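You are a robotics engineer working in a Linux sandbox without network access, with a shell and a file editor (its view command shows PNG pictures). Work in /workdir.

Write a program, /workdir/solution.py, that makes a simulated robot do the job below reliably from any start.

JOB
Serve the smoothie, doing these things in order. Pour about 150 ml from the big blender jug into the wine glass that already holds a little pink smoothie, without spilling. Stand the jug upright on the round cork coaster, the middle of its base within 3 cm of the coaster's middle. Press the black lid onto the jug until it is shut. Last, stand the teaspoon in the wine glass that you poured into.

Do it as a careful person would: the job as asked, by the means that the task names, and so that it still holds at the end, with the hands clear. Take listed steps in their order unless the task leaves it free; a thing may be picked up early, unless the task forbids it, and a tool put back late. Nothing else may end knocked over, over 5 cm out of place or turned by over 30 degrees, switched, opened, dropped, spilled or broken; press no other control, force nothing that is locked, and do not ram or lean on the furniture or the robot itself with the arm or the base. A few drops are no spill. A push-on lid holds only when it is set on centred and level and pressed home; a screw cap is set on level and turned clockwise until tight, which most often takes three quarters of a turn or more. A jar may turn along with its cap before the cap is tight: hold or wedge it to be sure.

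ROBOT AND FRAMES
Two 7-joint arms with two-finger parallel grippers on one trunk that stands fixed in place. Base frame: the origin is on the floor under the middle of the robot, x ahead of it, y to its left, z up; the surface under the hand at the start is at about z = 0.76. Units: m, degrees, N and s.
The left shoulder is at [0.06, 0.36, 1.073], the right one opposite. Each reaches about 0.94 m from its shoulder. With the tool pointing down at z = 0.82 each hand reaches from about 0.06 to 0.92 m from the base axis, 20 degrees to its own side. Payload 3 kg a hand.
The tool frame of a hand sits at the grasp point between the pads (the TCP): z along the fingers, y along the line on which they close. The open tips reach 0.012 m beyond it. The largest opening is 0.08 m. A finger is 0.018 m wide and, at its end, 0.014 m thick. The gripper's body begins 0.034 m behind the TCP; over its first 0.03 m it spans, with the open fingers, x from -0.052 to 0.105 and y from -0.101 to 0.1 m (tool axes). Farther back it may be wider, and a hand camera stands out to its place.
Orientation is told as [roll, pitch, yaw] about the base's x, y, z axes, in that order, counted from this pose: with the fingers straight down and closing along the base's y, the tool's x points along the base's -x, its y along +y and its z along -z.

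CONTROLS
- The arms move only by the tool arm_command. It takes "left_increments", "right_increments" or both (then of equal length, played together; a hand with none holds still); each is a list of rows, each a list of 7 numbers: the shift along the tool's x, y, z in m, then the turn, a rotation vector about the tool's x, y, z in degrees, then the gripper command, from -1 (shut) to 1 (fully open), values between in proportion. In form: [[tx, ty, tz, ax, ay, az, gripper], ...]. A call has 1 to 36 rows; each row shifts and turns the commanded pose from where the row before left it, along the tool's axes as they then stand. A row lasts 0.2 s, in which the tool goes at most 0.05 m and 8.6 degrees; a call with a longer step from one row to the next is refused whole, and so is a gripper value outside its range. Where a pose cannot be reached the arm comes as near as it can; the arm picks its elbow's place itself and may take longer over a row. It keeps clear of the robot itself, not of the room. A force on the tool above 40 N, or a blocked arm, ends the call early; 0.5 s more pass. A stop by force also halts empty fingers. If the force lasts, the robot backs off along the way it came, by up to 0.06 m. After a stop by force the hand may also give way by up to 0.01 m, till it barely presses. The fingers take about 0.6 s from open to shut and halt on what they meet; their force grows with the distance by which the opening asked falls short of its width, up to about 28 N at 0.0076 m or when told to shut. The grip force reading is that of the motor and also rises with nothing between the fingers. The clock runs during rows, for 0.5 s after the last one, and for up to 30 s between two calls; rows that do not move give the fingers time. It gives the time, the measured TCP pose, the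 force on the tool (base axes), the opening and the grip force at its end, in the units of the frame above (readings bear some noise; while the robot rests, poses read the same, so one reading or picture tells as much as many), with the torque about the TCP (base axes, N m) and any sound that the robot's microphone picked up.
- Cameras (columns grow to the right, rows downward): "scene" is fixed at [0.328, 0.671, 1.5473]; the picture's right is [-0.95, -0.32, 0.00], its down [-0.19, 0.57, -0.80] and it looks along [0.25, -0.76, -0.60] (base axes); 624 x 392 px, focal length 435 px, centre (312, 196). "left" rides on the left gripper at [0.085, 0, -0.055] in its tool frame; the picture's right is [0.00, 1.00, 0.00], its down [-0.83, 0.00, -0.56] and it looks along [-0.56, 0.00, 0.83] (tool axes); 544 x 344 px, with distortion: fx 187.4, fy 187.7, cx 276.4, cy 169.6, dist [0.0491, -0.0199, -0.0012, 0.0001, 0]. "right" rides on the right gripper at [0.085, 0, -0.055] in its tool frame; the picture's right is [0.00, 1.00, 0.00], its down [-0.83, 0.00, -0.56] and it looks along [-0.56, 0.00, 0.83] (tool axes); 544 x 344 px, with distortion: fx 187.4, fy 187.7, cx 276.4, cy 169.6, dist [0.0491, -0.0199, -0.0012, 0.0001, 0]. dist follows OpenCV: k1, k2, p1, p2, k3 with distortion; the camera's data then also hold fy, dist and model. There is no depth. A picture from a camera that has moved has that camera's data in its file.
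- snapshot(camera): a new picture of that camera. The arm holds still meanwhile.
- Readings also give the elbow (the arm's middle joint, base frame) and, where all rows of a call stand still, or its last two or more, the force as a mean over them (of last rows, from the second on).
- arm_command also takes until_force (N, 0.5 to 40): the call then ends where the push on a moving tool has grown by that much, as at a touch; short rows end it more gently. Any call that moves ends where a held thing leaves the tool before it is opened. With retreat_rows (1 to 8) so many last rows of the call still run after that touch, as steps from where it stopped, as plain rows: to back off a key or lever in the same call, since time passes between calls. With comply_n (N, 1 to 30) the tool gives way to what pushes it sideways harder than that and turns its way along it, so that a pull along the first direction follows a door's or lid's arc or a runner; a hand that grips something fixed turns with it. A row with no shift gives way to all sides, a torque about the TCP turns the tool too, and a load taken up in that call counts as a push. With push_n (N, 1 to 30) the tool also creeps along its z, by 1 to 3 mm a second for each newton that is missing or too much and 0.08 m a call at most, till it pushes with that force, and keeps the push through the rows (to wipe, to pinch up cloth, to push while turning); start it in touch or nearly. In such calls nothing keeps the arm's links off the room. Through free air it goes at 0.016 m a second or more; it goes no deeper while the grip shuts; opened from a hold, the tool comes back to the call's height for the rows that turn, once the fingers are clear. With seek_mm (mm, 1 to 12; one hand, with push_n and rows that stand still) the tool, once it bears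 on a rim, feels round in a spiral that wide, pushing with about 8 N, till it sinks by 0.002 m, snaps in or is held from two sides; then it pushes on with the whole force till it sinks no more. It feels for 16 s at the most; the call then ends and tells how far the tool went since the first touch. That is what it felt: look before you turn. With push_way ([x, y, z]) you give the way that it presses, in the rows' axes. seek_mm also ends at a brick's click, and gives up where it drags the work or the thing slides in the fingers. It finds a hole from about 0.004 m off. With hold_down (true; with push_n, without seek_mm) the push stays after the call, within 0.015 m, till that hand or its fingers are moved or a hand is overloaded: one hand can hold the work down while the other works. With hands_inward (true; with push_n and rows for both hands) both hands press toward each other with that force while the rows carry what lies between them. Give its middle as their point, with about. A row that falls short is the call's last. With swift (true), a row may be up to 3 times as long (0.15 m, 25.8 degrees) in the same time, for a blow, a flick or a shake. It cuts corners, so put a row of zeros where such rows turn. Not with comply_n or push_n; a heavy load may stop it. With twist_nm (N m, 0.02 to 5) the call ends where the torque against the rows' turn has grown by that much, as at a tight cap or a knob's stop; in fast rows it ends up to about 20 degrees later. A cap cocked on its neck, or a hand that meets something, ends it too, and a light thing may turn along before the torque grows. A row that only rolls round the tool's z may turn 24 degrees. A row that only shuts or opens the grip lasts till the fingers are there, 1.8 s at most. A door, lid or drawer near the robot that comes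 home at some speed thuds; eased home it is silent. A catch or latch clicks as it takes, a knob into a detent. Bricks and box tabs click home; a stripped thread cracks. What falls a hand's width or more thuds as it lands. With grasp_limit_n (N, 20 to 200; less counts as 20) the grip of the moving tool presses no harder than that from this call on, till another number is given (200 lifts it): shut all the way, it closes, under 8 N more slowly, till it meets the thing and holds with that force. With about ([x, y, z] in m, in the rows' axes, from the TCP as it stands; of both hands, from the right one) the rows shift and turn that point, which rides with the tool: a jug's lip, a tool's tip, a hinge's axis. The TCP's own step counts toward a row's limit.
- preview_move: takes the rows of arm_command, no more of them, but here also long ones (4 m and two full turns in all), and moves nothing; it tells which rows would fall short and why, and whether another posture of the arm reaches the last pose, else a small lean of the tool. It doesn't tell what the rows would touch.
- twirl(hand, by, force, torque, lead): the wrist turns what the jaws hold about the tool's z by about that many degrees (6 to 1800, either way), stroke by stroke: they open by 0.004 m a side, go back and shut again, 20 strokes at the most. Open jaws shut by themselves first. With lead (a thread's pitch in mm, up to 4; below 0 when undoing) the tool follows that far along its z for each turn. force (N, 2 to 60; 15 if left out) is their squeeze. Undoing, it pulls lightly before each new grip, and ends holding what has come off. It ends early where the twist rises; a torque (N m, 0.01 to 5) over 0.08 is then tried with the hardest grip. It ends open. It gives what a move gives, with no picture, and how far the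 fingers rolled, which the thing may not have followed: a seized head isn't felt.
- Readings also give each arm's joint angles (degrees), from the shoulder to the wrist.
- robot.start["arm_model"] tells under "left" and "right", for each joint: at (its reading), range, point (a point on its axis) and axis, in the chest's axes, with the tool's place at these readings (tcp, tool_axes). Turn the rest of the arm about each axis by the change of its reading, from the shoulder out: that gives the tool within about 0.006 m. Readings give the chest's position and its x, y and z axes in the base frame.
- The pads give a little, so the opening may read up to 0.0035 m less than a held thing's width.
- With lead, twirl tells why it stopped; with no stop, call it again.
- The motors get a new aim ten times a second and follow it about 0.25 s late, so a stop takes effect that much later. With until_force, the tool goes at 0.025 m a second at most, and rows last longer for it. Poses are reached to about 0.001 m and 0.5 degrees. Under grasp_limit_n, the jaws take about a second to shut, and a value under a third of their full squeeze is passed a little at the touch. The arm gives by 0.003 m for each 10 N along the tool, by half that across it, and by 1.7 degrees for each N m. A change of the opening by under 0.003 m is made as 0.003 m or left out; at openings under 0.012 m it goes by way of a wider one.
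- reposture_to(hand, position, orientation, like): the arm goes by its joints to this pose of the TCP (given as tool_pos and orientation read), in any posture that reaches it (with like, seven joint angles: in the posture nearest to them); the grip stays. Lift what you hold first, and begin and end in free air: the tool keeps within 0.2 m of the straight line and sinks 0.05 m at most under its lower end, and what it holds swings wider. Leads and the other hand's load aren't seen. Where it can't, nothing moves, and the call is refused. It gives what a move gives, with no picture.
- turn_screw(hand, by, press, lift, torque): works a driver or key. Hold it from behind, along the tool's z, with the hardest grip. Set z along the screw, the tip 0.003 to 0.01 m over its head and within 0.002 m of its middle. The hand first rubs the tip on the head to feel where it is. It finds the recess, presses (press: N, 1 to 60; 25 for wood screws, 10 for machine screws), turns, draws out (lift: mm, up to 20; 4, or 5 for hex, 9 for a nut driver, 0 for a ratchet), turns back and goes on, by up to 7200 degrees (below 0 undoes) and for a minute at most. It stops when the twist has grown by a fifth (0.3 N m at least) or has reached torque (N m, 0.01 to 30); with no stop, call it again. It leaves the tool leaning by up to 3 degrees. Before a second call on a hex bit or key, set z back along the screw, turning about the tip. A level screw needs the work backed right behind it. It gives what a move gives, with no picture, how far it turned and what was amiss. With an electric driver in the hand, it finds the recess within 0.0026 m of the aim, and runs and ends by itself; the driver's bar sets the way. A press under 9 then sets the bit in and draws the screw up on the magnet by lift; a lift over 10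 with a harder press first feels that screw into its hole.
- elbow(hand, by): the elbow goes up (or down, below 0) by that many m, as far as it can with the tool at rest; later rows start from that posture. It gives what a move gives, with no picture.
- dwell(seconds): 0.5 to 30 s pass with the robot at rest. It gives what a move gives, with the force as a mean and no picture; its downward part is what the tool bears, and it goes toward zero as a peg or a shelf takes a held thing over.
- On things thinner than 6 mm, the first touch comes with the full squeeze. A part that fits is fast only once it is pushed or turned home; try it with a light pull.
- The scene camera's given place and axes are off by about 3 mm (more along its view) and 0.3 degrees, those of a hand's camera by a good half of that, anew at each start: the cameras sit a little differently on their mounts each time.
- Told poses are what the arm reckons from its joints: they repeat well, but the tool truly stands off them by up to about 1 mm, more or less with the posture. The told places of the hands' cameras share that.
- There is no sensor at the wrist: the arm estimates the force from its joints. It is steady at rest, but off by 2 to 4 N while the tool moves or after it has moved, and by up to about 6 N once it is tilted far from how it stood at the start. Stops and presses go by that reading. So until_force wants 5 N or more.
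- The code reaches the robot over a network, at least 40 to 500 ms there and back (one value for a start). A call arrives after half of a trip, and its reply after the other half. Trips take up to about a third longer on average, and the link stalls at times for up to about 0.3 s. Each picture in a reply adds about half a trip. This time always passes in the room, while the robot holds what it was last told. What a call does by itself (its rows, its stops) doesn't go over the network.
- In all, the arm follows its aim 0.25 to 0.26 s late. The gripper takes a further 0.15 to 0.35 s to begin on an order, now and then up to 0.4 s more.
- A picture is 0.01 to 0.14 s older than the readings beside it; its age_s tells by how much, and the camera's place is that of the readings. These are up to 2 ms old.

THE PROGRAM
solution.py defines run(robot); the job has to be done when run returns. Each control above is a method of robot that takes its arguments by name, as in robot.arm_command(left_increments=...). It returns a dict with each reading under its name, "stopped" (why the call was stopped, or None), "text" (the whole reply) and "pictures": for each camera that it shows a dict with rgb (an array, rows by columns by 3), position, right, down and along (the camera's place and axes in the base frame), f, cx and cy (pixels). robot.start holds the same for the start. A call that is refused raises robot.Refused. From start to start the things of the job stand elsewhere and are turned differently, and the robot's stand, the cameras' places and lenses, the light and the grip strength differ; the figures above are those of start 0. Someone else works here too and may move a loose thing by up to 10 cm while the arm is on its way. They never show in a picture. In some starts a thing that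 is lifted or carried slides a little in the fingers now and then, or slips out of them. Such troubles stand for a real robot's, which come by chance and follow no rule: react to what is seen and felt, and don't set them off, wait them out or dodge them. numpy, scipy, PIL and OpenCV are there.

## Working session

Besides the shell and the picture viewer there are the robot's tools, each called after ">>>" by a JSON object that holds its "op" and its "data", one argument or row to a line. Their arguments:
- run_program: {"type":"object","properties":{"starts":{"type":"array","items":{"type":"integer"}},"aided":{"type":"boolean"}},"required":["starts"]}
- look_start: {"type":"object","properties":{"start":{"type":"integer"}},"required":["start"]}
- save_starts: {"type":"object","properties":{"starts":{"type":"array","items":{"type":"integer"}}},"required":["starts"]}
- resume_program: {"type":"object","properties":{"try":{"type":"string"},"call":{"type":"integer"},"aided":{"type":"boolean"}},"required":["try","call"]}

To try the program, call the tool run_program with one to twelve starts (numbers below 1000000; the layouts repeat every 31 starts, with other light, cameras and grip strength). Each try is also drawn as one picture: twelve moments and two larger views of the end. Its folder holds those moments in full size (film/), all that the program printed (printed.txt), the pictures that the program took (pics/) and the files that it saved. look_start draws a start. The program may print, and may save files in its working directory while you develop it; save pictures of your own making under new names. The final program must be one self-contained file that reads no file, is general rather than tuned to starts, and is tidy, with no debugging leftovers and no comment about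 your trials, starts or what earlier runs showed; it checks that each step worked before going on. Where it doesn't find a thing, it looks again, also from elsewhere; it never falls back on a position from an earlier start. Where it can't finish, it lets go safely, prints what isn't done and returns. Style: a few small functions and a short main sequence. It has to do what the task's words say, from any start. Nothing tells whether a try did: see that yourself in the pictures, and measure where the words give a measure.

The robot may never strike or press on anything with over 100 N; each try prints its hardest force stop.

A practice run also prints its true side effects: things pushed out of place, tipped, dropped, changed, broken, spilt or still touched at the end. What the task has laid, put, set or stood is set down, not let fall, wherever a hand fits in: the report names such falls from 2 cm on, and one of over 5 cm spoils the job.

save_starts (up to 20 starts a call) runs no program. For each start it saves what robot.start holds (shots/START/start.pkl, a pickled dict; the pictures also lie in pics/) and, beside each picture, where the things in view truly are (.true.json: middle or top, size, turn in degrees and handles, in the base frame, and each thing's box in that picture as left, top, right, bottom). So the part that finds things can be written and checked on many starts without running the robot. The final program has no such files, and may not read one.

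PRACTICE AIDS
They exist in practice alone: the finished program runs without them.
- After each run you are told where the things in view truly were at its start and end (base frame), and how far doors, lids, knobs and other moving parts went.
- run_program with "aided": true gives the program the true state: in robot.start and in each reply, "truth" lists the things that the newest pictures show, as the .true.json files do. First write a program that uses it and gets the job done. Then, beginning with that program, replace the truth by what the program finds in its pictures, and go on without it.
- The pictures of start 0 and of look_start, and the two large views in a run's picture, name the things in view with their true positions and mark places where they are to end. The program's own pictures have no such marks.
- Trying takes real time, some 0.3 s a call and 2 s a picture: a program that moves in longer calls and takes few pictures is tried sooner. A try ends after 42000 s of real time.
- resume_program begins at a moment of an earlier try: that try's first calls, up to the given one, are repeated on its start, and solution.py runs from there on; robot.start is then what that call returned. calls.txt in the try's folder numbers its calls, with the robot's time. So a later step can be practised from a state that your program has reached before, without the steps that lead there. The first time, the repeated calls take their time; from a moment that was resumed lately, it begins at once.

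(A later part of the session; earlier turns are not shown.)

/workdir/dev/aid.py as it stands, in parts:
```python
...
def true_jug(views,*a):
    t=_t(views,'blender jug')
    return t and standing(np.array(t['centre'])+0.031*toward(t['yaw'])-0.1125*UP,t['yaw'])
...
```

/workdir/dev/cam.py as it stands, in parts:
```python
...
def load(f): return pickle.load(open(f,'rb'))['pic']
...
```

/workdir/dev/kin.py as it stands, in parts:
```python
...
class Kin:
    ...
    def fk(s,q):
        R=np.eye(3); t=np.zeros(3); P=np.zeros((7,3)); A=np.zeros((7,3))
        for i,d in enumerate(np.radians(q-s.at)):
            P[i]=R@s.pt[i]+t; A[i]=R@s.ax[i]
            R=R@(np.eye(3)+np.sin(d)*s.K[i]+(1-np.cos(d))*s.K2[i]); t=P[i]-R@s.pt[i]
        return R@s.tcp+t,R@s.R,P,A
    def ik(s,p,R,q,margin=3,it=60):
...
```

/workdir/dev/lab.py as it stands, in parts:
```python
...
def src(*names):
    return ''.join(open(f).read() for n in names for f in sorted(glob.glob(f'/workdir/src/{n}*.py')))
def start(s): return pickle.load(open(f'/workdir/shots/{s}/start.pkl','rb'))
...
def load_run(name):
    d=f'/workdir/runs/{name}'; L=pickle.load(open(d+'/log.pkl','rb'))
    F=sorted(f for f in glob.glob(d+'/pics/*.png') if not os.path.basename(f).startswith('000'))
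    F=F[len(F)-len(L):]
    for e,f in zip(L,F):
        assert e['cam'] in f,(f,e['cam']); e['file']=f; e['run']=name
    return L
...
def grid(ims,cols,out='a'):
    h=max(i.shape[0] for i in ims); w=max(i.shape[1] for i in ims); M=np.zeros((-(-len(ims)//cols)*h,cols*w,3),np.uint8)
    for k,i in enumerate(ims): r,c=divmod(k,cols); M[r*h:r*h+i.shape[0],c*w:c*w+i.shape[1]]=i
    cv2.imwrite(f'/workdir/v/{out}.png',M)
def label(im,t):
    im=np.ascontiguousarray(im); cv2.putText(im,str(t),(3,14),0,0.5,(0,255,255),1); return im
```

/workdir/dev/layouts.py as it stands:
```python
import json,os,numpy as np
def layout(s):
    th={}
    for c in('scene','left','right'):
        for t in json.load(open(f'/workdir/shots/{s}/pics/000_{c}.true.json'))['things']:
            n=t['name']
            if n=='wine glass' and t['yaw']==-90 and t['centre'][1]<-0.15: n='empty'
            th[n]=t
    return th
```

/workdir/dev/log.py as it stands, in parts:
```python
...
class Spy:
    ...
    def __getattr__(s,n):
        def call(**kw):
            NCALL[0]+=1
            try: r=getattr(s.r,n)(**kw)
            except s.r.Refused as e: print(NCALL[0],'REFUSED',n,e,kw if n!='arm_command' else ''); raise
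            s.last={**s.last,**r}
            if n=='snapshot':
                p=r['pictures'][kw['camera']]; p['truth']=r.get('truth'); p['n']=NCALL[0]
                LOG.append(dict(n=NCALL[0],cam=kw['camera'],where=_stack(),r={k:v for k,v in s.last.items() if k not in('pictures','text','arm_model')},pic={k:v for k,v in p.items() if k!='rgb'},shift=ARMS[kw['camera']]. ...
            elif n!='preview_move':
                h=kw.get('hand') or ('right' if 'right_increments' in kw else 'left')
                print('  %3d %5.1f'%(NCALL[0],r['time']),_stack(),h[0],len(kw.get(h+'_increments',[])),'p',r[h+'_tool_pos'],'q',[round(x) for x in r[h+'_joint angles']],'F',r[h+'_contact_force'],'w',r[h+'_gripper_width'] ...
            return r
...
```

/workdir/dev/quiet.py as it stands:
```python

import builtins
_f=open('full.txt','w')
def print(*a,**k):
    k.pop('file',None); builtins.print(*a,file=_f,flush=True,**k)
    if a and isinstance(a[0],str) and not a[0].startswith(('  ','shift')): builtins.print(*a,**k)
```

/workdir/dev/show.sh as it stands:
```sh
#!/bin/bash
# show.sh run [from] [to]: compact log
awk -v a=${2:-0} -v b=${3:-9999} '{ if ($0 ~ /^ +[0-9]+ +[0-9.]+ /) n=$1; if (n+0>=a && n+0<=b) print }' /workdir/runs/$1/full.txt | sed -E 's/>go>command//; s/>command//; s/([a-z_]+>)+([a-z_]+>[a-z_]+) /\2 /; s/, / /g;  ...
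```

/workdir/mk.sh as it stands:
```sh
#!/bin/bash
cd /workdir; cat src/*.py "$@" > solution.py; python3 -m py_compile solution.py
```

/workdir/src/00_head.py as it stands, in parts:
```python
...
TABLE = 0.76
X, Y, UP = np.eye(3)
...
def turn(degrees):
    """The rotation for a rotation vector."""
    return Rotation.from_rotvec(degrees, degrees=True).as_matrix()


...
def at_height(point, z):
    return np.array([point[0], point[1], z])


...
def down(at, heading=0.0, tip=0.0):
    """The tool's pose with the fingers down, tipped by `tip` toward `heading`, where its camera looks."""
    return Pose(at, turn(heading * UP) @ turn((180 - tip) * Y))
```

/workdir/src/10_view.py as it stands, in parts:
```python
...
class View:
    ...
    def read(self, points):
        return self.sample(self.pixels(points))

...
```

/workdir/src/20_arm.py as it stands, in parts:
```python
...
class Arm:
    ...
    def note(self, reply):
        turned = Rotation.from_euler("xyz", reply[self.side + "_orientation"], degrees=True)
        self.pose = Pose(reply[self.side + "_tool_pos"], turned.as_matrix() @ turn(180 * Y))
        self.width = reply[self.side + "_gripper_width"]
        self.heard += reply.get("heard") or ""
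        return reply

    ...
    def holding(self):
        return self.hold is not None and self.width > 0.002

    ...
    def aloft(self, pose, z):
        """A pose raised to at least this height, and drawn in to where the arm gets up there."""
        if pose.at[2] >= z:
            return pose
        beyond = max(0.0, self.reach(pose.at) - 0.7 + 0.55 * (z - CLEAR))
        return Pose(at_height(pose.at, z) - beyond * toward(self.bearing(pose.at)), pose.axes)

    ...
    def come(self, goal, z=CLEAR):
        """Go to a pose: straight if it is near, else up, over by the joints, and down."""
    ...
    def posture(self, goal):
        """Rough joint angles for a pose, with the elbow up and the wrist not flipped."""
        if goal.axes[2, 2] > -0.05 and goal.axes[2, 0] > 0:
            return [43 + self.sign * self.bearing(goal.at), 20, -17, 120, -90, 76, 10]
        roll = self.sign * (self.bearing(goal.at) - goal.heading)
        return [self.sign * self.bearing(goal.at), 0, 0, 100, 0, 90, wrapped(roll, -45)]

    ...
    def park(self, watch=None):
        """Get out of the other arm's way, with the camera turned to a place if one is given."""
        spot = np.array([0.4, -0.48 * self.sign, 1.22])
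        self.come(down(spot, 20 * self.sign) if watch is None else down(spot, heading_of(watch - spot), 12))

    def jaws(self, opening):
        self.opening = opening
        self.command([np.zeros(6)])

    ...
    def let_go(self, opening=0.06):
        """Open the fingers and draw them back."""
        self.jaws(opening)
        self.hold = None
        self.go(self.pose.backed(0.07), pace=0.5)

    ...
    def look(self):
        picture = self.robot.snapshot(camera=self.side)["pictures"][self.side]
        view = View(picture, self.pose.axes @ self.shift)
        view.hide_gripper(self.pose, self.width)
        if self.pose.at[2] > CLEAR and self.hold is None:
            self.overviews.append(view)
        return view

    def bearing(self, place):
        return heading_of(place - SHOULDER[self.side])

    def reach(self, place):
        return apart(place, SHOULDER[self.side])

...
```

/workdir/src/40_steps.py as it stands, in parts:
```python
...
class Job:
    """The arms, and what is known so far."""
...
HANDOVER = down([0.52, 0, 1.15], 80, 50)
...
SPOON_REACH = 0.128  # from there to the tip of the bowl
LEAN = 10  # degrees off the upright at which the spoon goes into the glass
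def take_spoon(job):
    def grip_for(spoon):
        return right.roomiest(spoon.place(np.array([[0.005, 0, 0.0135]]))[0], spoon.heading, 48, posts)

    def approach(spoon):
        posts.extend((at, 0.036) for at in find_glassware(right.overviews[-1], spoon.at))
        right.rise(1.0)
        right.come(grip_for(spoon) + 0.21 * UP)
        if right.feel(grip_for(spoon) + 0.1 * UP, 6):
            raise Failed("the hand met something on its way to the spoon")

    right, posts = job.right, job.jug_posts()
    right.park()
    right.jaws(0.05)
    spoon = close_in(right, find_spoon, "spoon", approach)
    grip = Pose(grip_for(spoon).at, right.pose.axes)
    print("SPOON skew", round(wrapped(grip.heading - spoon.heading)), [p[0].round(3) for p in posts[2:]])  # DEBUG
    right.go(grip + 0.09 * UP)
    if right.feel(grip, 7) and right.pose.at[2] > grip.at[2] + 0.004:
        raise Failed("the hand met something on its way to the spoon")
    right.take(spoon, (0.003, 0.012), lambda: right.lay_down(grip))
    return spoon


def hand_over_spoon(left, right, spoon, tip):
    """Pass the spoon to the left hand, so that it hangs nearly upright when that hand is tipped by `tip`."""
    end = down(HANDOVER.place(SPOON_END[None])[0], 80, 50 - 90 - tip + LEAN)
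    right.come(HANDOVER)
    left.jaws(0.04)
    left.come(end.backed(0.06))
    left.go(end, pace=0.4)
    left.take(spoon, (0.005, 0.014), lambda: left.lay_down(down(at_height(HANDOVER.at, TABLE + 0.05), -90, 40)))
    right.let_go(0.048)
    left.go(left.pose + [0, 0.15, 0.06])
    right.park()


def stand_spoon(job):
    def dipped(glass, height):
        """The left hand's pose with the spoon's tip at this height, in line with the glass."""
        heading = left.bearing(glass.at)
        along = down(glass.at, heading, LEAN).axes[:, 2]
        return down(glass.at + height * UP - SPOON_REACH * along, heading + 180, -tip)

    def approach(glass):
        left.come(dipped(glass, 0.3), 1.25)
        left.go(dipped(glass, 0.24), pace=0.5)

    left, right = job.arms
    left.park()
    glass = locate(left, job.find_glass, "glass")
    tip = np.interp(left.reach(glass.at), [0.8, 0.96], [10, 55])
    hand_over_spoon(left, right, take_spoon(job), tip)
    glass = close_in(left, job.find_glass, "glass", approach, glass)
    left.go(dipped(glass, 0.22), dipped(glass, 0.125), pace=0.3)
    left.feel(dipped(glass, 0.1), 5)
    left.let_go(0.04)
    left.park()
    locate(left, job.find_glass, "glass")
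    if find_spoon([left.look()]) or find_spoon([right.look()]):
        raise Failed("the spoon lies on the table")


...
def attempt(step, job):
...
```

```bash
cd /workdir; dev/show.sh 031_start21 34 80; dev/show.sh 031_start6 36 66 | grep -v park
```

```text
   34  57.5 come>rise r 1 p [0.5777 -0.2832 1.1796] q [22 -11 -19 118 22 69 -85] F [0.5 0.2 0.0] w 0.08 0.1  
   35  59.6 park>come r 0 p [0.3997 -0.4796 1.2203] q [-18 -36 -1 131 0 85 -39] F [-0.1 2.4 0.1] w 0.08 0.0  
   36  60.9 take_spoon>jaws r 1 p [0.4001 -0.4799 1.2205] q [-18 -36 -1 130 -1 85 -39] F [-1.0 1.9 0.9] w 0.05 0.2  
      find_spoon fit 0.79  [ 0.56  -0.283  0.76 ] -113
   38  65.9 approach>come r 0 p [0.5575 -0.288 1.1799] q [-1 -11 9 115 2 76 91] F [0.6 0.5 -0.2] w 0.05 0.0  
   39  67.8 approach>come r 5 p [0.5578 -0.2879 0.9831] q [-1 -1 9 134 0 47 92] F [-0.2 0.8 -1.0] w 0.05 0.1  
   40  72.8 approach>feel r 22 p [0.5571 -0.2878 0.8735] q [0 12 8 137 -3 31 95] F [0.9 1.4 1.0] w 0.05 0.0  
      find_spoon fit 0.86  [ 0.561 -0.286  0.76 ] -112
SPOON skew 28 [array([ 0.722 -0.341  0.76 ])]
   42  74.4 stand_spoon>take_spoon r 1 p [0.5587 -0.2907 0.8642] q [0 13 8 137 -4 30 95] F [0.7 2.1 0.6] w 0.05 0.0  
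   43  79.0 take_spoon>feel r 19 p [0.5586 -0.2903 0.7727] q [2 27 5 135 -7 19 97] F [-0.2 3.1 1.5] w 0.05 0.2  
   44  80.5 attempt>stand_spoon>take_spoon>_take2>take>jaws r 1 p [0.5585 -0.2903 0.7724] q [2 27 5 135 -7 19 97] F [-0.6 1.9 0.0] w 0.0022 23.6  
Trouble: the right hand's fingers did not shut on what they should.
   45  81.9 attempt>recover>_let2>let_go>jaws r 1 p [0.5586 -0.2903 0.7725] q [2 27 5 135 -7 19 97] F [-0.1 2.3 0.8] w 0.06 0.1  
   46  83.4 attempt>recover>_let2>let_go r 4 p [0.5591 -0.2905 0.8431] q [1 16 6 137 -4 27 95] F [-1.0 0.9 -0.8] w 0.06 0.0  
   47  86.7 come>rise r 9 p [0.5608 -0.2914 1.1783] q [0 -10 7 114 1 76 91] F [0.5 1.4 -0.1] w 0.06 0.1  
   48  87.6 come>rise r 1 p [0.5594 -0.2907 1.1803] q [1 -10 7 114 1 76 91] F [0.5 0.5 0.4] w 0.06 0.0  
   49  91.5 park>come r 0 p [0.4001 -0.4803 1.2192] q [-18 -36 -1 131 0 85 -39] F [1.0 1.7 0.2] w 0.06 0.1  
      find_glass fit 0.77  [0.922 0.252 0.76 ] 0
   51  93.3 take_spoon>jaws r 1 p [0.4002 -0.4802 1.2192] q [-18 -36 -1 131 0 85 -39] F [1.0 1.7 0.1] w 0.0498 0.1  
      find_spoon fit 0.64  [ 0.576 -0.285  0.76 ] -105
   53  98.0 approach>come r 0 p [0.575 -0.2893 1.1794] q [4 -8 4 112 0 76 76] F [-1.3 0.9 -0.4] w 0.0498 0.1  
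   54  99.9 approach>come r 5 p [0.5738 -0.2884 0.9831] q [4 2 4 131 0 48 77] F [-0.9 2.5 0.3] w 0.0498 0.1  
   55 105.1 approach>feel r 22 p [0.5745 -0.2905 0.8733] q [4 14 4 134 -2 32 78] F [-0.7 1.5 0.9] w 0.0498 0.1  
      find_spoon fit 0.86  [ 0.577 -0.286  0.76 ] -104
SPOON skew 34 [array([ 0.722 -0.343  0.76 ])]
   57 106.7 stand_spoon>take_spoon r 1 p [0.5762 -0.2912 0.864] q [4 15 3 133 -2 31 78] F [-0.2 0.3 1.3] w 0.0498 0.1  
   58 111.2 take_spoon>feel r 19 p [0.5756 -0.2915 0.7729] q [5 28 2 132 -3 20 79] F [1.4 2.4 1.2] w 0.0498 0.1  
   59 113.1 attempt>stand_spoon>take_spoon>_take2>take>jaws r 1 p [0.5759 -0.2915 0.7724] q [5 28 2 132 -3 20 79] F [-0.4 1.6 1.1] w 0.0022 24.1  
Trouble: the right hand's fingers did not shut on what they should.
   60 114.8 attempt>recover>_let2>let_go>jaws r 1 p [0.576 -0.2915 0.7725] q [5 28 2 132 -3 20 79] F [0.1 1.6 0.7] w 0.0598 0.1  
   61 116.3 attempt>recover>_let2>let_go r 4 p [0.5759 -0.2917 0.8424] q [5 18 2 133 -2 28 78] F [-1.0 1.5 -0.6] w 0.0598 0.0  
   62 118.8 come>rise r 9 p [0.5755 -0.2913 1.1803] q [5 -8 3 111 0 76 77] F [-0.2 1.0 0.5] w 0.0598 0.1  
   63 122.3 park>come r 0 p [0.4001 -0.4805 1.22] q [-18 -36 -1 131 0 85 -39] F [1.1 2.0 0.9] w 0.0598 0.0  
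      find_glass fit 0.73  [0.922 0.252 0.76 ] 0
   65 124.7 take_spoon>jaws r 1 p [0.4003 -0.4799 1.2194] q [-18 -36 -1 131 0 85 -39] F [0.5 2.4 0.5] w 0.0498 0.0  
      find_spoon fit 0.56  [ 0.591 -0.28   0.76 ] -90
   67 130.3 approach>come r 0 p [0.5901 -0.2853 1.1797] q [2 -5 6 108 0 77 74] F [0.2 1.5 0.0] w 0.0498 0.1  
   68 132.1 approach>come r 5 p [0.5907 -0.284 0.9842] q [2 4 6 127 0 49 74] F [0.5 0.9 0.0] w 0.0498 0.0  
   69 137.4 approach>feel r 23 p [0.5917 -0.2854 0.8732] q [3 16 5 130 -2 34 76] F [-1.2 0.9 0.9] w 0.0498 0.2  
      find_spoon fit 0.85  [ 0.591 -0.285  0.76 ] -88
SPOON skew 22 [array([ 0.721 -0.342  0.76 ])]
   71 139.0 stand_spoon>take_spoon r 1 p [0.591 -0.2902 0.8643] q [3 17 4 130 -3 32 75] F [-0.1 1.4 0.3] w 0.0498 0.0  
   72 143.5 take_spoon>feel r 19 p [0.5916 -0.2898 0.7734] q [6 30 1 128 -2 22 75] F [1.4 3.2 1.1] w 0.0498 0.0  
   73 145.4 attempt>stand_spoon>take_spoon>_take2>take>jaws r 1 p [0.591 -0.2896 0.7728] q [6 30 1 128 -2 22 75] F [0.4 1.7 1.4] w 0.0022 24.2  
Trouble: the right hand's fingers did not shut on what they should.
   74 146.9 attempt>recover>_let2>let_go>jaws r 1 p [0.5911 -0.2896 0.7728] q [6 30 1 128 -2 22 75] F [0.4 1.6 1.4] w 0.0598 0.0  
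   75 148.4 attempt>recover>_let2>let_go r 4 p [0.5907 -0.2897 0.8424] q [6 20 1 130 -1 30 74] F [-0.9 1.6 -0.3] w 0.0598 0.1  
   76 151.6 come>rise r 9 p [0.593 -0.2889 1.1792] q [6 -5 2 108 0 76 74] F [-0.2 0.5 0.4] w 0.0598 0.2  
   77 152.5 come>rise r 1 p [0.5908 -0.2901 1.1805] q [6 -5 2 108 0 76 74] F [0.2 1.1 0.9] w 0.0598 0.0  
   78 156.0 park>come r 0 p [0.4003 -0.4803 1.2189] q [-18 -36 -1 131 0 85 -39] F [1.4 1.2 -1.4] w 0.0598 0.0  
spoon False
   37  67.0 take_spoon>jaws r 1 p [0.3995 -0.4802 1.2202] q [-19 -36 -1 131 0 85 -39] F [-0.5 1.6 -0.6] w 0.05 0.1  
      find_spoon fit 0.64  [ 0.562 -0.401  0.76 ] 76
   39  70.0 approach>come r 0 p [0.5633 -0.3953 1.18] q [-4 -10 0 114 0 76 -46] F [-1.2 -0.3 0.5] w 0.05 0.1  
   40  71.8 approach>come r 5 p [0.5634 -0.396 0.9839] q [-4 -1 0 133 0 47 -46] F [0.2 0.7 -0.1] w 0.05 0.1  
   41  77.2 approach>feel r 23 p [0.564 -0.3965 0.8728] q [-4 12 0 137 0 31 -46] F [-0.2 1.0 0.4] w 0.05 0.1  
      find_spoon fit 0.85  [ 0.561 -0.403  0.76 ] 75
SPOON skew -33 [array([ 0.672 -0.395  0.76 ]) array([ 0.58  -0.539  0.76 ])]
   43  79.0 stand_spoon>take_spoon r 1 p [0.562 -0.398 0.864] q [-4 13 0 137 0 30 -46] F [0.3 1.0 0.5] w 0.05 0.1  
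   44  83.6 take_spoon>feel r 19 p [0.5622 -0.399 0.7726] q [-5 27 0 135 0 18 -46] F [0.3 -0.1 0.7] w 0.05 0.1  
   45  85.3 attempt>stand_spoon>take_spoon>_take2>take>jaws r 1 p [0.5618 -0.3992 0.7722] q [-4 27 0 135 0 18 -46] F [0.5 0.4 -1.1] w 0.0018 43.5  
Trouble: the right hand's fingers did not shut on what they should.
   46  86.9 attempt>recover>_let2>let_go>jaws r 1 p [0.5619 -0.3992 0.7723] q [-4 27 0 135 0 18 -46] F [0.6 0.6 -1.1] w 0.0597 0.0  
   47  88.5 attempt>recover>_let2>let_go r 4 p [0.5617 -0.398 0.8424] q [-4 16 0 137 0 27 -46] F [0.1 0.2 -0.4] w 0.0597 0.0  
   48  91.1 come>rise r 9 p [0.5617 -0.399 1.1802] q [-4 -11 0 114 0 76 -46] F [-0.3 1.6 -1.8] w 0.0597 0.2  
      find_glass fit 0.45  [0.736 0.148 0.76 ] 0
   51  95.2 take_spoon>jaws r 1 p [0.3998 -0.4802 1.2199] q [-18 -36 -1 131 0 85 -39] F [-0.5 0.3 0.0] w 0.0498 0.0  
      find_spoon fit 0.60  [ 0.574 -0.409  0.76 ] 60
   53  98.5 approach>come r 0 p [0.5762 -0.4044 1.1804] q [-8 -8 3 112 0 76 -53] F [-1.7 -0.4 -0.3] w 0.0498 0.0  
   54 100.2 approach>come r 5 p [0.5755 -0.4053 0.9828] q [-8 1 3 131 0 48 -53] F [-0.6 1.9 0.2] w 0.0498 0.0  
   55 105.4 approach>feel r 22 p [0.5754 -0.4052 0.8732] q [-5 14 0 134 0 32 -53] F [-0.2 0.0 -0.1] w 0.0498 0.1  
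      find_spoon fit 0.85  [ 0.57  -0.412  0.76 ] 59
SPOON skew -11 [array([ 0.672 -0.395  0.76 ]) array([ 0.58  -0.539  0.76 ])]
   57 107.3 stand_spoon>take_spoon r 1 p [0.5728 -0.4075 0.8634] q [-5 15 0 135 0 31 -53] F [0.5 0.8 0.0] w 0.0498 0.0  
   58 111.9 take_spoon>feel r 18 p [0.5732 -0.408 0.7734] q [-6 28 0 132 0 20 -53] F [0.5 1.1 0.4] w 0.0498 0.1  
   59 113.7 attempt>stand_spoon>take_spoon>_take2>take>jaws r 1 p [0.5731 -0.408 0.7733] q [-6 28 0 133 0 20 -53] F [0.9 0.8 0.5] w 0.0047 43.7  
   60 116.7 come>rise r 11 p [0.5729 -0.4088 1.1806] q [-6 -9 0 112 0 76 -53] F [0.4 0.9 -1.4] w 0.0047 44.1  
   61 119.7 hand_over_spoon>come r 0 p [0.5199 -0.0002 1.1798] q [68 -13 -34 127 49 37 -81] F [-0.5 -0.8 0.8] w 0.0047 43.8  
   62 120.7 hand_over_spoon>come r 1 p [0.5199 -0.0009 1.1503] q [69 -11 -35 129 54 35 -86] F [0.2 0.3 -0.6] w 0.0047 44.1  
   63 122.5 hand_over_spoon>jaws l 1 p [0.4001 0.48 1.22] q [-20 -36 1 130 0 85 -40] F [-1.6 -0.8 0.9] w 0.04 0.1  
   64 126.6 hand_over_spoon>come l 0 p [0.5337 0.0794 1.2291] q [56 -10 -35 111 36 72 91] F [1.5 0.4 -1.6] w 0.04 0.0  
   65 128.1 stand_spoon>hand_over_spoon l 4 p [0.5282 0.0425 1.1843] q [57 -7 -32 116 39 64 90] F [0.8 -0.6 -0.8] w 0.04 0.1  
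   66 129.5 attempt>stand_spoon>hand_over_spoon>_take2>take>jaws l 1 p [0.528 0.0421 1.1843] q [57 -7 -32 116 39 64 90] F [0.3 -1.2 -1.5] w 0.0092 44.3  
```

```bash
cd /workdir/dev && cat > v1.py <<'E'
from lab import *
run=sys.argv[1]; pats=sys.argv[2].split(','); ims=[]
for e in load_run(run):
    if any((p==str(e['n'])) if p.isdigit() else (p in e['where']) for p in pats): ims.append(label(cv2.imread(e['file']),'%d %s %s'%(e['n'],e['cam'],e['where'][-40:])))
grid(ims[-int(sys.argv[4]) if len(sys.argv)>4 else 0:],int(sys.argv[3]) if len(sys.argv)>3 else 3)
E
dev=1; python3 v1.py 031_start6 _take2,stand_spoon\>close_in,_let2,42 3; cd ..; dev/show.sh 031_start6 66 | cut -c1-150
```

```text
   66 129.5 attempt>stand_spoon>hand_over_spoon>_take2>take>jaws l 1 p [0.528 0.0421 1.1843] q [57 -7 -32 116 39 64 90] F [0.3 -1.2 -1.5] w 0.0092 44.
   69 131.8 attempt>stand_spoon>hand_over_spoon>_let2>let_go>jaws r 1 p [0.52 0.0001 1.1499] q [69 -11 -35 129 54 35 -86] F [0.8 -0.8 -0.4] w 0.0483 0
   70 133.4 attempt>stand_spoon>hand_over_spoon>_let2>let_go r 4 p [0.5098 -0.0525 1.1953] q [63 -21 -32 132 43 40 -78] F [1.0 0.2 0.6] w 0.0483 0.0  
   71 135.2 stand_spoon>hand_over_spoon l 5 p [0.5277 0.192 1.2435] q [51 -18 -40 114 29 79 87] F [0.7 -2.1 -1.9] w 0.0092 43.8  
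   72 138.5 park>come r 0 p [0.4 -0.4801 1.2196] q [-18 -36 -1 130 0 85 -39] F [0.0 0.6 -1.3] w 0.0483 0.1  
   73 145.7 approach>come l 0 p [0.6909 0.1623 1.2501] q [10 14 9 77 -2 79 -179] F [-1.2 -1.0 1.0] w 0.009 44.0  
   74 146.9 approach>come l 2 p [0.7142 0.155 1.1866] q [10 17 9 82 -3 71 -178] F [0.2 -1.4 0.2] w 0.009 43.9  
   75 148.5 close_in>approach l 4 p [0.7149 0.1547 1.126] q [10 18 9 90 -3 63 -178] F [-0.9 -1.6 -0.1] w 0.009 44.2  
      find_glass fit 0.65  [0.732 0.153 0.76 ] 0
   77 152.3 attempt>stand_spoon l 10 p [0.7107 0.1606 1.0111] q [9 21 9 102 -5 48 -177] F [-0.8 -1.4 -0.3] w 0.009 43.9  
   78 154.3 stand_spoon>feel l 6 p [0.7112 0.1594 0.9855] q [9 23 9 103 -5 44 -177] F [-0.4 -0.4 0.6] w 0.009 44.1  
   80 156.2 attempt>stand_spoon>_let2>let_go>jaws l 1 p [0.7114 0.1598 0.9856] q [9 23 9 103 -5 44 -177] F [-0.4 -0.4 0.8] w 0.04 0.1  
   81 157.7 attempt>stand_spoon>_let2>let_go l 4 p [0.6997 0.1628 1.0541] q [8 17 10 102 -4 52 -178] F [-1.7 -1.1 -0.3] w 0.04 0.0  
   82 159.3 come>rise l 4 p [0.6994 0.1629 1.1802] q [7 14 11 88 -3 69 -178] F [-0.2 -1.1 -1.2] w 0.04 0.0  
   83 163.6 park>come l 0 p [0.3995 0.4797 1.2204] q [-19 -36 -1 131 0 85 -39] F [-0.1 -2.1 -0.1] w 0.04 0.0  
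      find_glass fit 0.10 NO [ 0.805 -0.142  0.76 ] 0
   85 166.2 locate>come l 0 p [0.3396 0.3797 1.32] q [-4 -44 0 121 0 104 -14] F [-1.2 0.2 -0.6] w 0.04 0.0  
      find_glass fit 0.19 NO [0.732 0.151 0.76 ] 0
   87 169.7 locate>come l 0 p [0.6202 0.4199 1.2501] q [-4 1 -2 91 0 88 -76] F [-0.8 0.3 0.4] w 0.04 0.0  
      find_glass fit 0.81  [0.734 0.148 0.76 ] 0
      find_spoon fit 0.11 NO [ 0.764 -0.054  0.76 ] -70
      find_spoon fit 0.06 NO [ 0.839 -0.25   0.76 ] 26
spoon True
```

View /workdir/v/a.png

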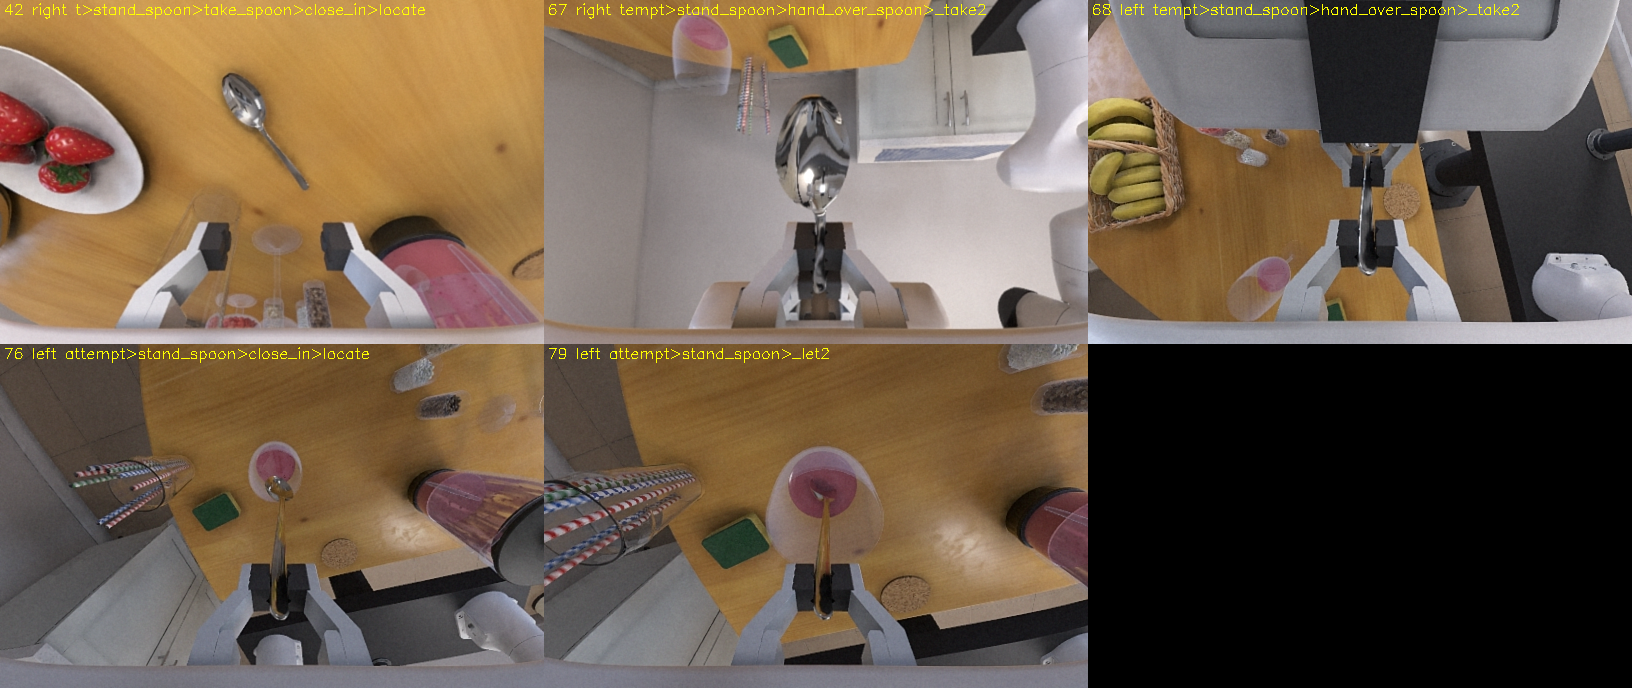

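```bash
cd /workdir && sed -i 's/(0.003, 0.012), lambda: right.lay_down/(0.001, 0.012), lambda: right.lay_down/; s/left.take(spoon, (0.005, 0.014)/left.take(spoon, (0.001, 0.014)/' src/40_steps.py && sed -i 's/self.width > 0.002/self.width > 0.001/' src/20_arm.py && python3 - <<'E'
f='/workdir/src/40_steps.py'; s=open(f).read()
a='''    left.let_go(0.04)
    left.park()
'''
b='''    left.let_go(0.04)
    left.jaws(0.08)
    left.park(glass.at)
'''
assert a in s; open(f,'w').write(s.replace(a,b))
E
cat > dev/x9.py <<'E'

def _job(robot):
    global camera_shift
    camera_shift=lambda *a: np.zeros(3)
    robot.start={**robot.start,'pictures':{'left':None,'right':None}}
    job=Job(robot)
    for a in job.arms: a.opening=0 if a.width<0.045 else a.width
    return job
def _run(robot):
    job=_job(robot); job.right.park(); job.jug=true_jug([job.right.look()])
    print('spoon',attempt(stand_spoon,job))
E
cat > dev/peek.py <<'E'

_let=Arm.let_go; _hand=hand_over_spoon
def hand_over_spoon(left,right,spoon,tip):
    right.come(HANDOVER); right.look()
    left.come(down([0.27,0.05,1.12],-5,75)); left.look(); left.park()
    _hand(left,right,spoon,tip); left.look()
def _let2(s,*a):
    if sys._getframe(1).f_code.co_name=='stand_spoon': s.look()
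    _let(s,*a)
Arm.let_go=_let2
E
sed -i '/left.come(down(\[0.27/d' dev/peek.py
./mk.sh dev/log.py dev/quiet.py dev/aid.py dev/peek.py dev/x9.py; dev/show.sh 031_start21 30 34
```

```text
   30  51.6 attempt>shut_jug>_let2>let_go l 1 p [0.618 -0.0501 1.0752] q [20 27 22 82 -11 72 42] F [0.1 -0.2 -2.3] w 0.0796 0.1  
   31  52.9 come>rise l 3 p [0.6174 -0.0501 1.1807] q [22 28 22 66 -10 88 41] F [0.8 -1.4 -2.4] w 0.0796 0.0  
   32  55.8 park>come l 0 p [0.4 0.4803 1.2203] q [-18 -36 -1 130 0 85 -39] F [0.7 0.3 -0.6] w 0.0796 0.0  
lid True
      find_glass fit 0.77  [0.922 0.252 0.76 ] 0
   34  57.5 come>rise r 1 p [0.5777 -0.2832 1.1796] q [22 -11 -19 118 22 69 -85] F [0.5 0.2 0.0] w 0.08 0.1  
```

>>> {"op": "resume_program", "data": {
  "try": "031_start21",
  "call": 33,
  "aided": true
}}

```text
start 21: the program ran to its end; ended at 190 s after 72 calls; force stops 3, the hardest at 83 N; side effects: teaspoon is still touched; picture: runs/032_start21/film.png
truly, at the start (base frame, m): blender jug middle [0.62, -0.081, 0.873], turned 90.0 degrees; wine glass middle [0.919, 0.254, 0.86], turned 26.0 degrees; coaster middle [0.646, 0.132, 0.763], turned 166.0 degrees; teaspoon middle [0.559, -0.289, 0.767], turned 69.0 degrees; wine glass middle [0.725, -0.245, 0.86], turned -90.0 degrees; tall glass middle [0.72, -0.345, 0.835], turned -90.0 degrees
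truly, at the end (base frame, m): blender jug middle [0.619, -0.079, 0.873], turned 87.0 degrees; wine glass middle [0.919, 0.254, 0.86], turned 26.0 degrees; coaster middle [0.646, 0.132, 0.763], turned 166.0 degrees; teaspoon middle [0.515, -0.042, 0.931], turned -88.0 degrees; blender lid middle [0.621, -0.056, 0.994], turned -93.0 degrees; shot glass of chia seeds middle [0.778, -0.108, 0.798], turned -90.0 degrees; wine glass middle [0.725, -0.245, 0.86], turned -90.0 degrees; shot glass of sesame seeds middle [0.841, -0.063, 0.798], turned -90.0 degrees; shot glass of hemp seeds middle [0.878, -0.116, 0.798], turned -90.0 degrees; tall glass middle [0.72, -0.345, 0.835], turned -90.0 degrees
SPOON skew 28 [array([ 0.72 , -0.341,  0.76 ])]
Trouble: the left hand can't reach where it should.
Trouble: the spoon was not found.
Trouble: the spoon was not found.
spoon False
```

```bash
cd /workdir; W=200 dev/show.sh 032_start21 10 42; cd dev; python3 v1.py 032_start21 hand_over,stand_spoon\>close_in,_let2 3
```

```text
   11  75.7 stand_spoon>take_spoon r 1 p [0.5586 -0.2909 0.8629] q [-2 13 9 137 -4 30 94] F [-0.8 0.4 0.9] w 0.05 0.0  
   12  80.0 take_spoon>feel r 18 p [0.5588 -0.2897 0.7733] q [1 27 6 135 -7 18 97] F [0.9 0.3 0.0] w 0.05 0.1  
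   13  81.3 take>jaws r 1 p [0.5589 -0.2899 0.7733] q [1 27 6 135 -7 18 97] F [0.8 0.5 -0.5] w 0.002 24.0  
   14  84.2 come>rise r 11 p [0.5596 -0.2901 1.1803] q [-1 -11 8 114 2 76 91] F [0.3 0.5 -0.1] w 0.002 24.0  
   15  89.0 hand_over_spoon>come r 0 p [0.5198 -0.0002 1.18] q [68 -13 -33 127 50 37 -81] F [-0.7 -0.4 -0.1] w 0.002 24.1  
   16  89.9 hand_over_spoon>come r 1 p [0.5191 0.0004 1.1498] q [69 -11 -34 129 55 35 -86] F [-0.7 0.6 1.2] w 0.002 24.0  
   18  91.5 hand_over_spoon>jaws l 1 p [0.4001 0.4801 1.2199] q [-18 -36 -1 130 -1 85 -39] F [0.0 -2.5 -1.6] w 0.0396 0.1  
   19  95.1 hand_over_spoon>come l 0 p [0.5363 0.0925 1.214] q [63 -11 -47 118 54 72 77] F [0.1 -1.7 -1.0] w 0.0396 0.0  
   20  96.6 hand_over_spoon>hand_over_spoon l 4 p [0.5276 0.042 1.1839] q [65 -8 -44 120 60 66 75] F [-0.1 -1.4 -1.0] w 0.0396 0.0  
   21  97.9 take>jaws l 1 p [0.5271 0.0421 1.1841] q [65 -8 -44 120 59 66 75] F [-2.9 -1.3 -0.7] w 0.0036 24.3  
   22  99.4 attempt>stand_spoon>hand_over_spoon>hand_over_spoon>_let2>let_go>jaws r 1 p [0.52 -0.0001 1.1502] q [69 -11 -34 129 54 35 -86] F [-0.8 -0.5 2.5] w 0.0478 0.0  
   23 100.9 attempt>stand_spoon>hand_over_spoon>hand_over_spoon>_let2>let_go r 4 p [0.5104 -0.0528 1.195] q [62 -21 -32 132 43 40 -79] F [-0.4 0.7 0.2] w 0.0478 0.1  
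   24 102.6 hand_over_spoon>hand_over_spoon l 5 p [0.5262 0.1921 1.2441] q [57 -19 -49 118 45 80 78] F [-1.5 -1.9 -0.6] w 0.0026 24.1  
   25 105.8 park>come r 0 p [0.3992 -0.4805 1.2199] q [-18 -36 -1 130 0 85 -39] F [0.3 -0.4 -0.2] w 0.0478 0.0  
27 REFUSED reposture_to it found no way there; nothing moved {'hand': 'left' 'position': [0.7162753979173404 0.27702499118146323 1.25] 'orientation': [0.0 28.82019494974456 172.79414410620498] 'like':
   28 112.5 approach>come l 13 p [0.6673 0.2555 1.2475] q [-98 -61 63 107 88 92 118] F [1.5 -0.1 -1.6] w 0.0026 24.7  
   29 114.2 approach>come l 4 p [0.6678 0.2545 1.2475] q [-98 -61 63 107 88 92 119] F [0.9 0.5 -1.4] w 0.0026 24.3  
   30 115.1 approach>come l 4 p [0.6693 0.2562 1.2473] q [-101 -64 62 106 91 95 119] F [1.4 -0.9 -2.5] w 0.0026 23.7  
Trouble: the left hand can't reach where it should.
   31 122.2 lay_down>come l 0 p [0.5204 0.0004 1.2298] q [61 -9 -29 114 35 57 -74] F [-1.2 -1.1 0.9] w 0.0026 23.7  
   32 124.7 lay_down>come l 10 p [0.5257 0.0051 0.9561] q [63 12 -30 129 75 36 -117] F [0.0 0.3 -2.5] w 0.0026 24.1 STOP 9 (left hand): the force on the tool passed its limit a 
   33 126.5 come>rise l 6 p [0.5264 0.0044 1.1802] q [60 -9 -28 121 38 48 -80] F [0.3 -2.1 -2.0] w 0.0026 23.4  
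   34 129.7 park>come l 0 p [0.3999 0.4802 1.2199] q [-18 -36 -1 131 -1 85 -39] F [2.0 -2.4 -0.3] w 0.0026 24.7  
      find_glass fit 0.27 NO [ 0.845 -0.095  0.76 ] 0
   36 132.0 locate>come l 0 p [0.34 0.3797 1.32] q [-4 -44 0 121 0 104 -14] F [0.6 -3.2 -0.5] w 0.0026 24.4  
      find_glass fit 0.27 NO [ 0.66  -0.374  0.76 ] 0
   38 135.3 locate>come l 0 p [0.6202 0.4202 1.2499] q [-5 1 -1 91 0 88 -76] F [0.0 -1.2 -1.4] w 0.0026 23.9  
      find_glass fit 0.88  [0.919 0.253 0.76 ] 0
   40 137.5 take_spoon>jaws r 1 p [0.3999 -0.4796 1.2201] q [-18 -36 -1 130 0 85 -39] F [0.3 1.9 1.8] w 0.0508 0.1  
      find_spoon fit 0.04 NO [ 0.915 -0.171  0.76 ] 30
   42 139.6 locate>come r 0 p [0.3396 -0.3794 1.3199] q [-4 -44 0 121 0 104 -14] F [0.2 1.4 0.0] w 0.0508 0.0  
      find_spoon fit 0.21 NO [ 0.384 -0.002  0.76 ] 81
```

View /workdir/v/a.png

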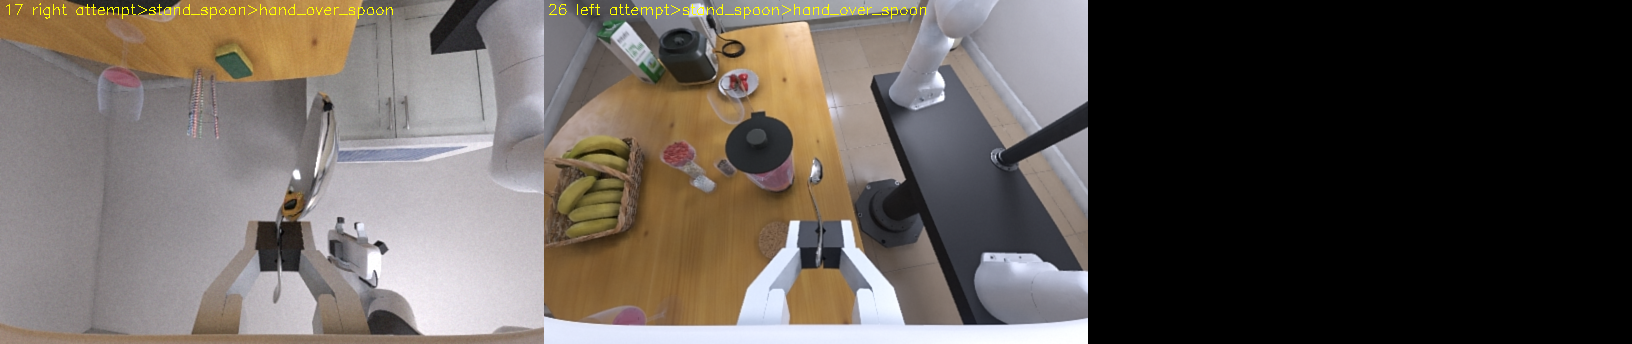

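```bash
cd /workdir; cat dev/kin.py | head -60; python3 -c "
import pickle; s=pickle.load(open('shots/0/start.pkl','rb')); m=s['arm_model']['left']; print([j['range'] for j in (m['joints'] if 'joints' in m else m)])"; sed -n 55,62p runs/032_start21/calls.txt
```

```text
import numpy as np, pickle
from scipy.spatial.transform import Rotation as Rot
def skew(a): return np.array([[0,-a[2],a[1]],[a[2],0,-a[0]],[-a[1],a[0],0]])
class Kin:
    def __init__(s,start,h):
        m=start['arm_model'][h]; c=np.array(start['chest position'])
        s.at=np.array(m['at']); s.lim=np.array(m['range']); s.pt=np.array(m['point'])+c
        s.ax=np.array(m['axis']); s.ax/=np.linalg.norm(s.ax,axis=1)[:,None]
        s.tcp=np.array(m['tcp'])+c; s.R=np.array(m['tool_axes']).T
        s.K=[skew(a) for a in s.ax]; s.K2=[k@k for k in s.K]
    def fk(s,q):
        R=np.eye(3); t=np.zeros(3); P=np.zeros((7,3)); A=np.zeros((7,3))
        for i,d in enumerate(np.radians(q-s.at)):
            P[i]=R@s.pt[i]+t; A[i]=R@s.ax[i]
            R=R@(np.eye(3)+np.sin(d)*s.K[i]+(1-np.cos(d))*s.K2[i]); t=P[i]-R@s.pt[i]
        return R@s.tcp+t,R@s.R,P,A
    def ik(s,p,R,q,margin=3,it=60):
        q=np.array(q,float); lo,hi=s.lim[:,0]+margin,s.lim[:,1]-margin
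        for k in range(it):
            x,X,P,A=s.fk(q)
            e=np.r_[p-x,0.3*Rot.from_matrix(R@X.T).as_rotvec()]
            if np.linalg.norm(e)<3e-4: return q
            J=np.r_[np.cross(A,x-P).T,0.3*A.T]
            for _ in range(3):
                dq=np.degrees(J.T@np.linalg.solve(J@J.T+4e-4*np.eye(6),e))
                bad=((q<=lo)&(dq<0))|((q>=hi)&(dq>0))
                if not bad.any(): break
                J[:,bad]=0
            q=np.clip(q+dq*min(1,25/(np.abs(dq).max()+1e-9)),lo,hi)
        return None
    def margin(s,q): return np.minimum(q-s.lim[:,0],s.lim[:,1]-q).min()
55 99.4 s arm_command
56 100.9 s arm_command
57 102.6 s arm_command
58 105.8 s reposture_to
59 106.0 s snapshot
60 112.5 s arm_command
61 114.2 s arm_command
62 115.1 s arm_commandTraceback (most recent call last):
  File "<string>", line 2, in <module>
    import pickle; s=pickle.load(open('shots/0/start.pkl','rb')); m=s['arm_model']['left']; print([j['range'] for j in (m['joints'] if 'joints' in m else m)])
                                                                                                   ~^^^^^^^^^
TypeError: string indices must be integers, not 'str'
```

```bash
cd /workdir/dev; cat > p11.py <<'E'
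from lab import *
from kin import Kin
G={}; exec(src('00','10','20','30','35','40'),G); globals().update({k:v for k,v in G.items() if not k.startswith('__')})
class A(Arm):
    def __init__(s,side): s.side=side; s.sign=1 if side=='right' else -1
l=A('left'); K=Kin(start(0),'left'); print(K.lim.T)
def dipped(g,h,tip):
    hd=l.bearing(g); al=down(g,hd,LEAN).axes[:,2]; return down(g+h*UP-SPOON_REACH*al,hd+180,-tip)
for s in sorted(range(31),key=lambda s:l.reach(np.array(layout(s)['wine glass']['centre'])))[::-1][:12]:
    g=at_height(layout(s)['wine glass']['centre'],TABLE); tip=np.interp(l.reach(g),[0.8,0.96],[10,55]); out=[]
    over=l.aloft(dipped(g,0.3,tip),1.25); q=K.ik(over.at,over.axes,l.posture(over)); q0=q
    for h in(0.3,0.24,0.1):
        P=dipped(g,h,tip); q=K.ik(P.at,P.axes,q if q is not None else l.posture(P)); out.append(None if q is None else q.round().astype(int).tolist())
    print(s,'reach %.2f tip %.0f'%(l.reach(g),tip),None if q0 is None else q0.round(),out[0],out[2])
    if s==21:
        qa=np.array([57,-19,-49,118,45,80,78.]); a=K.fk(qa)[0]; b=over.at
        for t in np.linspace(0,1,9):
            p=K.fk(qa+t*(q0-qa))[0]; u=np.clip((p-a)@(b-a)/((b-a)@(b-a)),0,1); print('   ',p.round(3),np.linalg.norm(p-a-u*(b-a)).round(3))
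E
python3 p11.py
```

```text
[[-164.  -99. -164.    6. -164.  -33. -209.]
 [ 164.   99.  164.  174.  164.  179.  119.]]
2 reach 0.95 tip 53 [  23.   -4.   -0.  119.    0.   11. -180.] None [23, 71, 0, 40, 0, 15, -180]
21 reach 0.87 tip 28 [   7.    2.   -0.  100.    0.   50. -180.] [7, 47, 0, 41, 0, 64, -180] [7, 47, 0, 70, 0, 34, -180]
    [0.524 0.186 1.245] 0.0
    [0.546 0.198 1.242] 0.004
    [0.569 0.211 1.24 ] 0.007
    [0.593 0.224 1.239] 0.009
    [0.617 0.236 1.24 ] 0.009
    [0.642 0.248 1.241] 0.008
    [0.667 0.259 1.243] 0.006
    [0.692 0.27  1.246] 0.004
    [0.716 0.279 1.25 ] 0.0
0 reach 0.85 tip 24 [  22.    4.   -0.   95.    0.   57. -180.] [22, 46, 0, 41, 0, 70, -180] [22, 45, 0, 71, 0, 40, -180]
11 reach 0.84 tip 20 [  17.    6.   -0.   90.    0.   63. -180.] [17, 46, 0, 38, 0, 76, -180] [17, 44, 0, 72, 0, 44, -180]
19 reach 0.83 tip 19 [  19.    7.   -0.   90.    0.   64. -180.] [19, 46, 0, 38, 0, 76, -180] [19, 44, 0, 72, 0, 45, -180]
17 reach 0.83 tip 19 [  13.    7.   -0.   89.    0.   65. -180.] [13, 46, 0, 38, 0, 77, -180] [13, 43, 0, 72, 0, 46, -180]
3 reach 0.82 tip 15 [  15.    9.   -0.   85.    0.   71. -180.] [15, 47, 0, 34, 0, 83, -180] [15, 42, 0, 73, 0, 50, -180]
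18 reach 0.81 tip 14 [  25.   10.   -0.   83.    0.   73. -180.] [25, 48, 0, 32, 0, 86, -180] [25, 42, 0, 73, 0, 51, -180]
25 reach 0.81 tip 14 [  14.   11.   -0.   82.    0.   73. -180.] [14, 49, 0, 32, 0, 86, -180] [14, 42, 0, 73, 0, 52, -180]
5 reach 0.81 tip 13 [  22.   11.   -0.   81.    0.   75. -180.] [22, 50, 0, 28, 0, 89, -180] [22, 42, 0, 73, 0, 53, -180]
10 reach 0.81 tip 12 [  27.   12.   -0.   80.    0.   76. -180.] None [27, 42, 0, 73, 0, 54, -180]
14 reach 0.80 tip 11 [  20.   12.   -0.   79.    0.   77. -180.] None [20, 42, 0, 73, 0, 54, -180]
```

```bash
cd /workdir; grep REFUSED runs/032_start21/full.txt | cut -c1-400; grep -l REFUSED runs/*/printed.txt; cat > dev/x10.py <<'E'
def _run(robot):
    job=_job(robot); l=job.left; home=l.pose; q0=robot.start['left_joint angles']
    def rp(P,like):
        angles = Rotation.from_matrix(P.axes @ turn(180 * Y)).as_euler("xyz", degrees=True)
        try:
            r=robot.reposture_to(hand='left', position=P.at.tolist(), orientation=angles.tolist(), **({'like':[float(x) for x in like]} if like is not None else {})); l.note(r); return [round(x) for x in r['left_joint angles']]
        except robot.Refused as e: return str(e)
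    for at,h,t,like in [([0.716,0.277,1.25],173,-29,'p'),([0.716,0.277,1.25],173,-29,[7,2,0,100,0,50,-180]),([0.716,0.277,1.25],173,-29,None),([0.716,0.277,1.25],173,-20,'p'),([0.716,0.277,1.25],173,0,'p'),([0.716,0.277,1.25],83,0,'p'),([0.716,0.277,1.25],173,-53,'p')]:
        P=down(at,h,t); r=rp(P,l.posture(P) if like=='p' else like); print('T',at,h,t,like,r)
        if not isinstance(r,str):
            if t>-29: P=down(at,173,-29); print('T   then',rp(P,l.posture(P)))
            print('T   back',rp(home,q0))
E
./mk.sh dev/log.py dev/quiet.py dev/aid.py dev/x9.py dev/x10.py; sed -i "s/print(NCALL\[0\],'REFUSED'/print('REFUSED',NCALL[0]/; s/kw if n!='arm_command' else ''/str(kw)[:0]/" dev/log.py
```

```text
27 REFUSED reposture_to it found no way there; nothing moved {'hand': 'left', 'position': [0.7162753979173404, 0.27702499118146323, 1.25], 'orientation': [0.0, 28.82019494974456, 172.79414410620498], 'like': [np.float64(7.205855893795051), 0, 0, 100, 0, 90, np.float64(-180.0)]}
runs/026_start21/printed.txt
runs/026_start8/printed.txt
```

>>> {"op": "resume_program", "data": {
  "try": "032_start21",
  "call": 59
}}

```text
start 21: the program ran to its end; ended at 112 s after 9 calls; force stops 0; side effects: teaspoon is still touched; picture: runs/033_start21/film.png
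truly, at the start (base frame, m): blender jug middle [0.62, -0.081, 0.873], turned 90.0 degrees; wine glass middle [0.919, 0.254, 0.86], turned 26.0 degrees; coaster middle [0.646, 0.132, 0.763], turned 166.0 degrees; teaspoon middle [0.559, -0.289, 0.767], turned 69.0 degrees; wine glass middle [0.725, -0.245, 0.86], turned -90.0 degrees; tall glass middle [0.72, -0.345, 0.835], turned -90.0 degrees
truly, at the end (base frame, m): blender jug middle [0.62, -0.081, 0.873], turned 90.0 degrees; wine glass middle [0.919, 0.254, 0.86], turned 26.0 degrees; coaster middle [0.646, 0.132, 0.763], turned 166.0 degrees; teaspoon middle [0.523, 0.151, 1.207], turned -102.0 degrees; blender lid middle [0.62, -0.058, 0.994], turned -90.0 degrees
T [0.716, 0.277, 1.25] 173 -29 p it found no way there; nothing moved
T [0.716, 0.277, 1.25] 173 -29 [7, 2, 0, 100, 0, 50, -180] it found no way there; nothing moved
T [0.716, 0.277, 1.25] 173 -29 None it found no way there; nothing moved
T [0.716, 0.277, 1.25] 173 -20 p it found no way there; nothing moved
T [0.716, 0.277, 1.25] 173 0 p it found no way there; nothing moved
T [0.716, 0.277, 1.25] 83 0 p [23, 25, -23, 60, 10, 97, 86]
T   then it found no way there; nothing moved
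T   back [55, -18, -48, 118, 46, 80, 78]
T [0.716, 0.277, 1.25] 173 -53 p it found no way there; nothing moved
```

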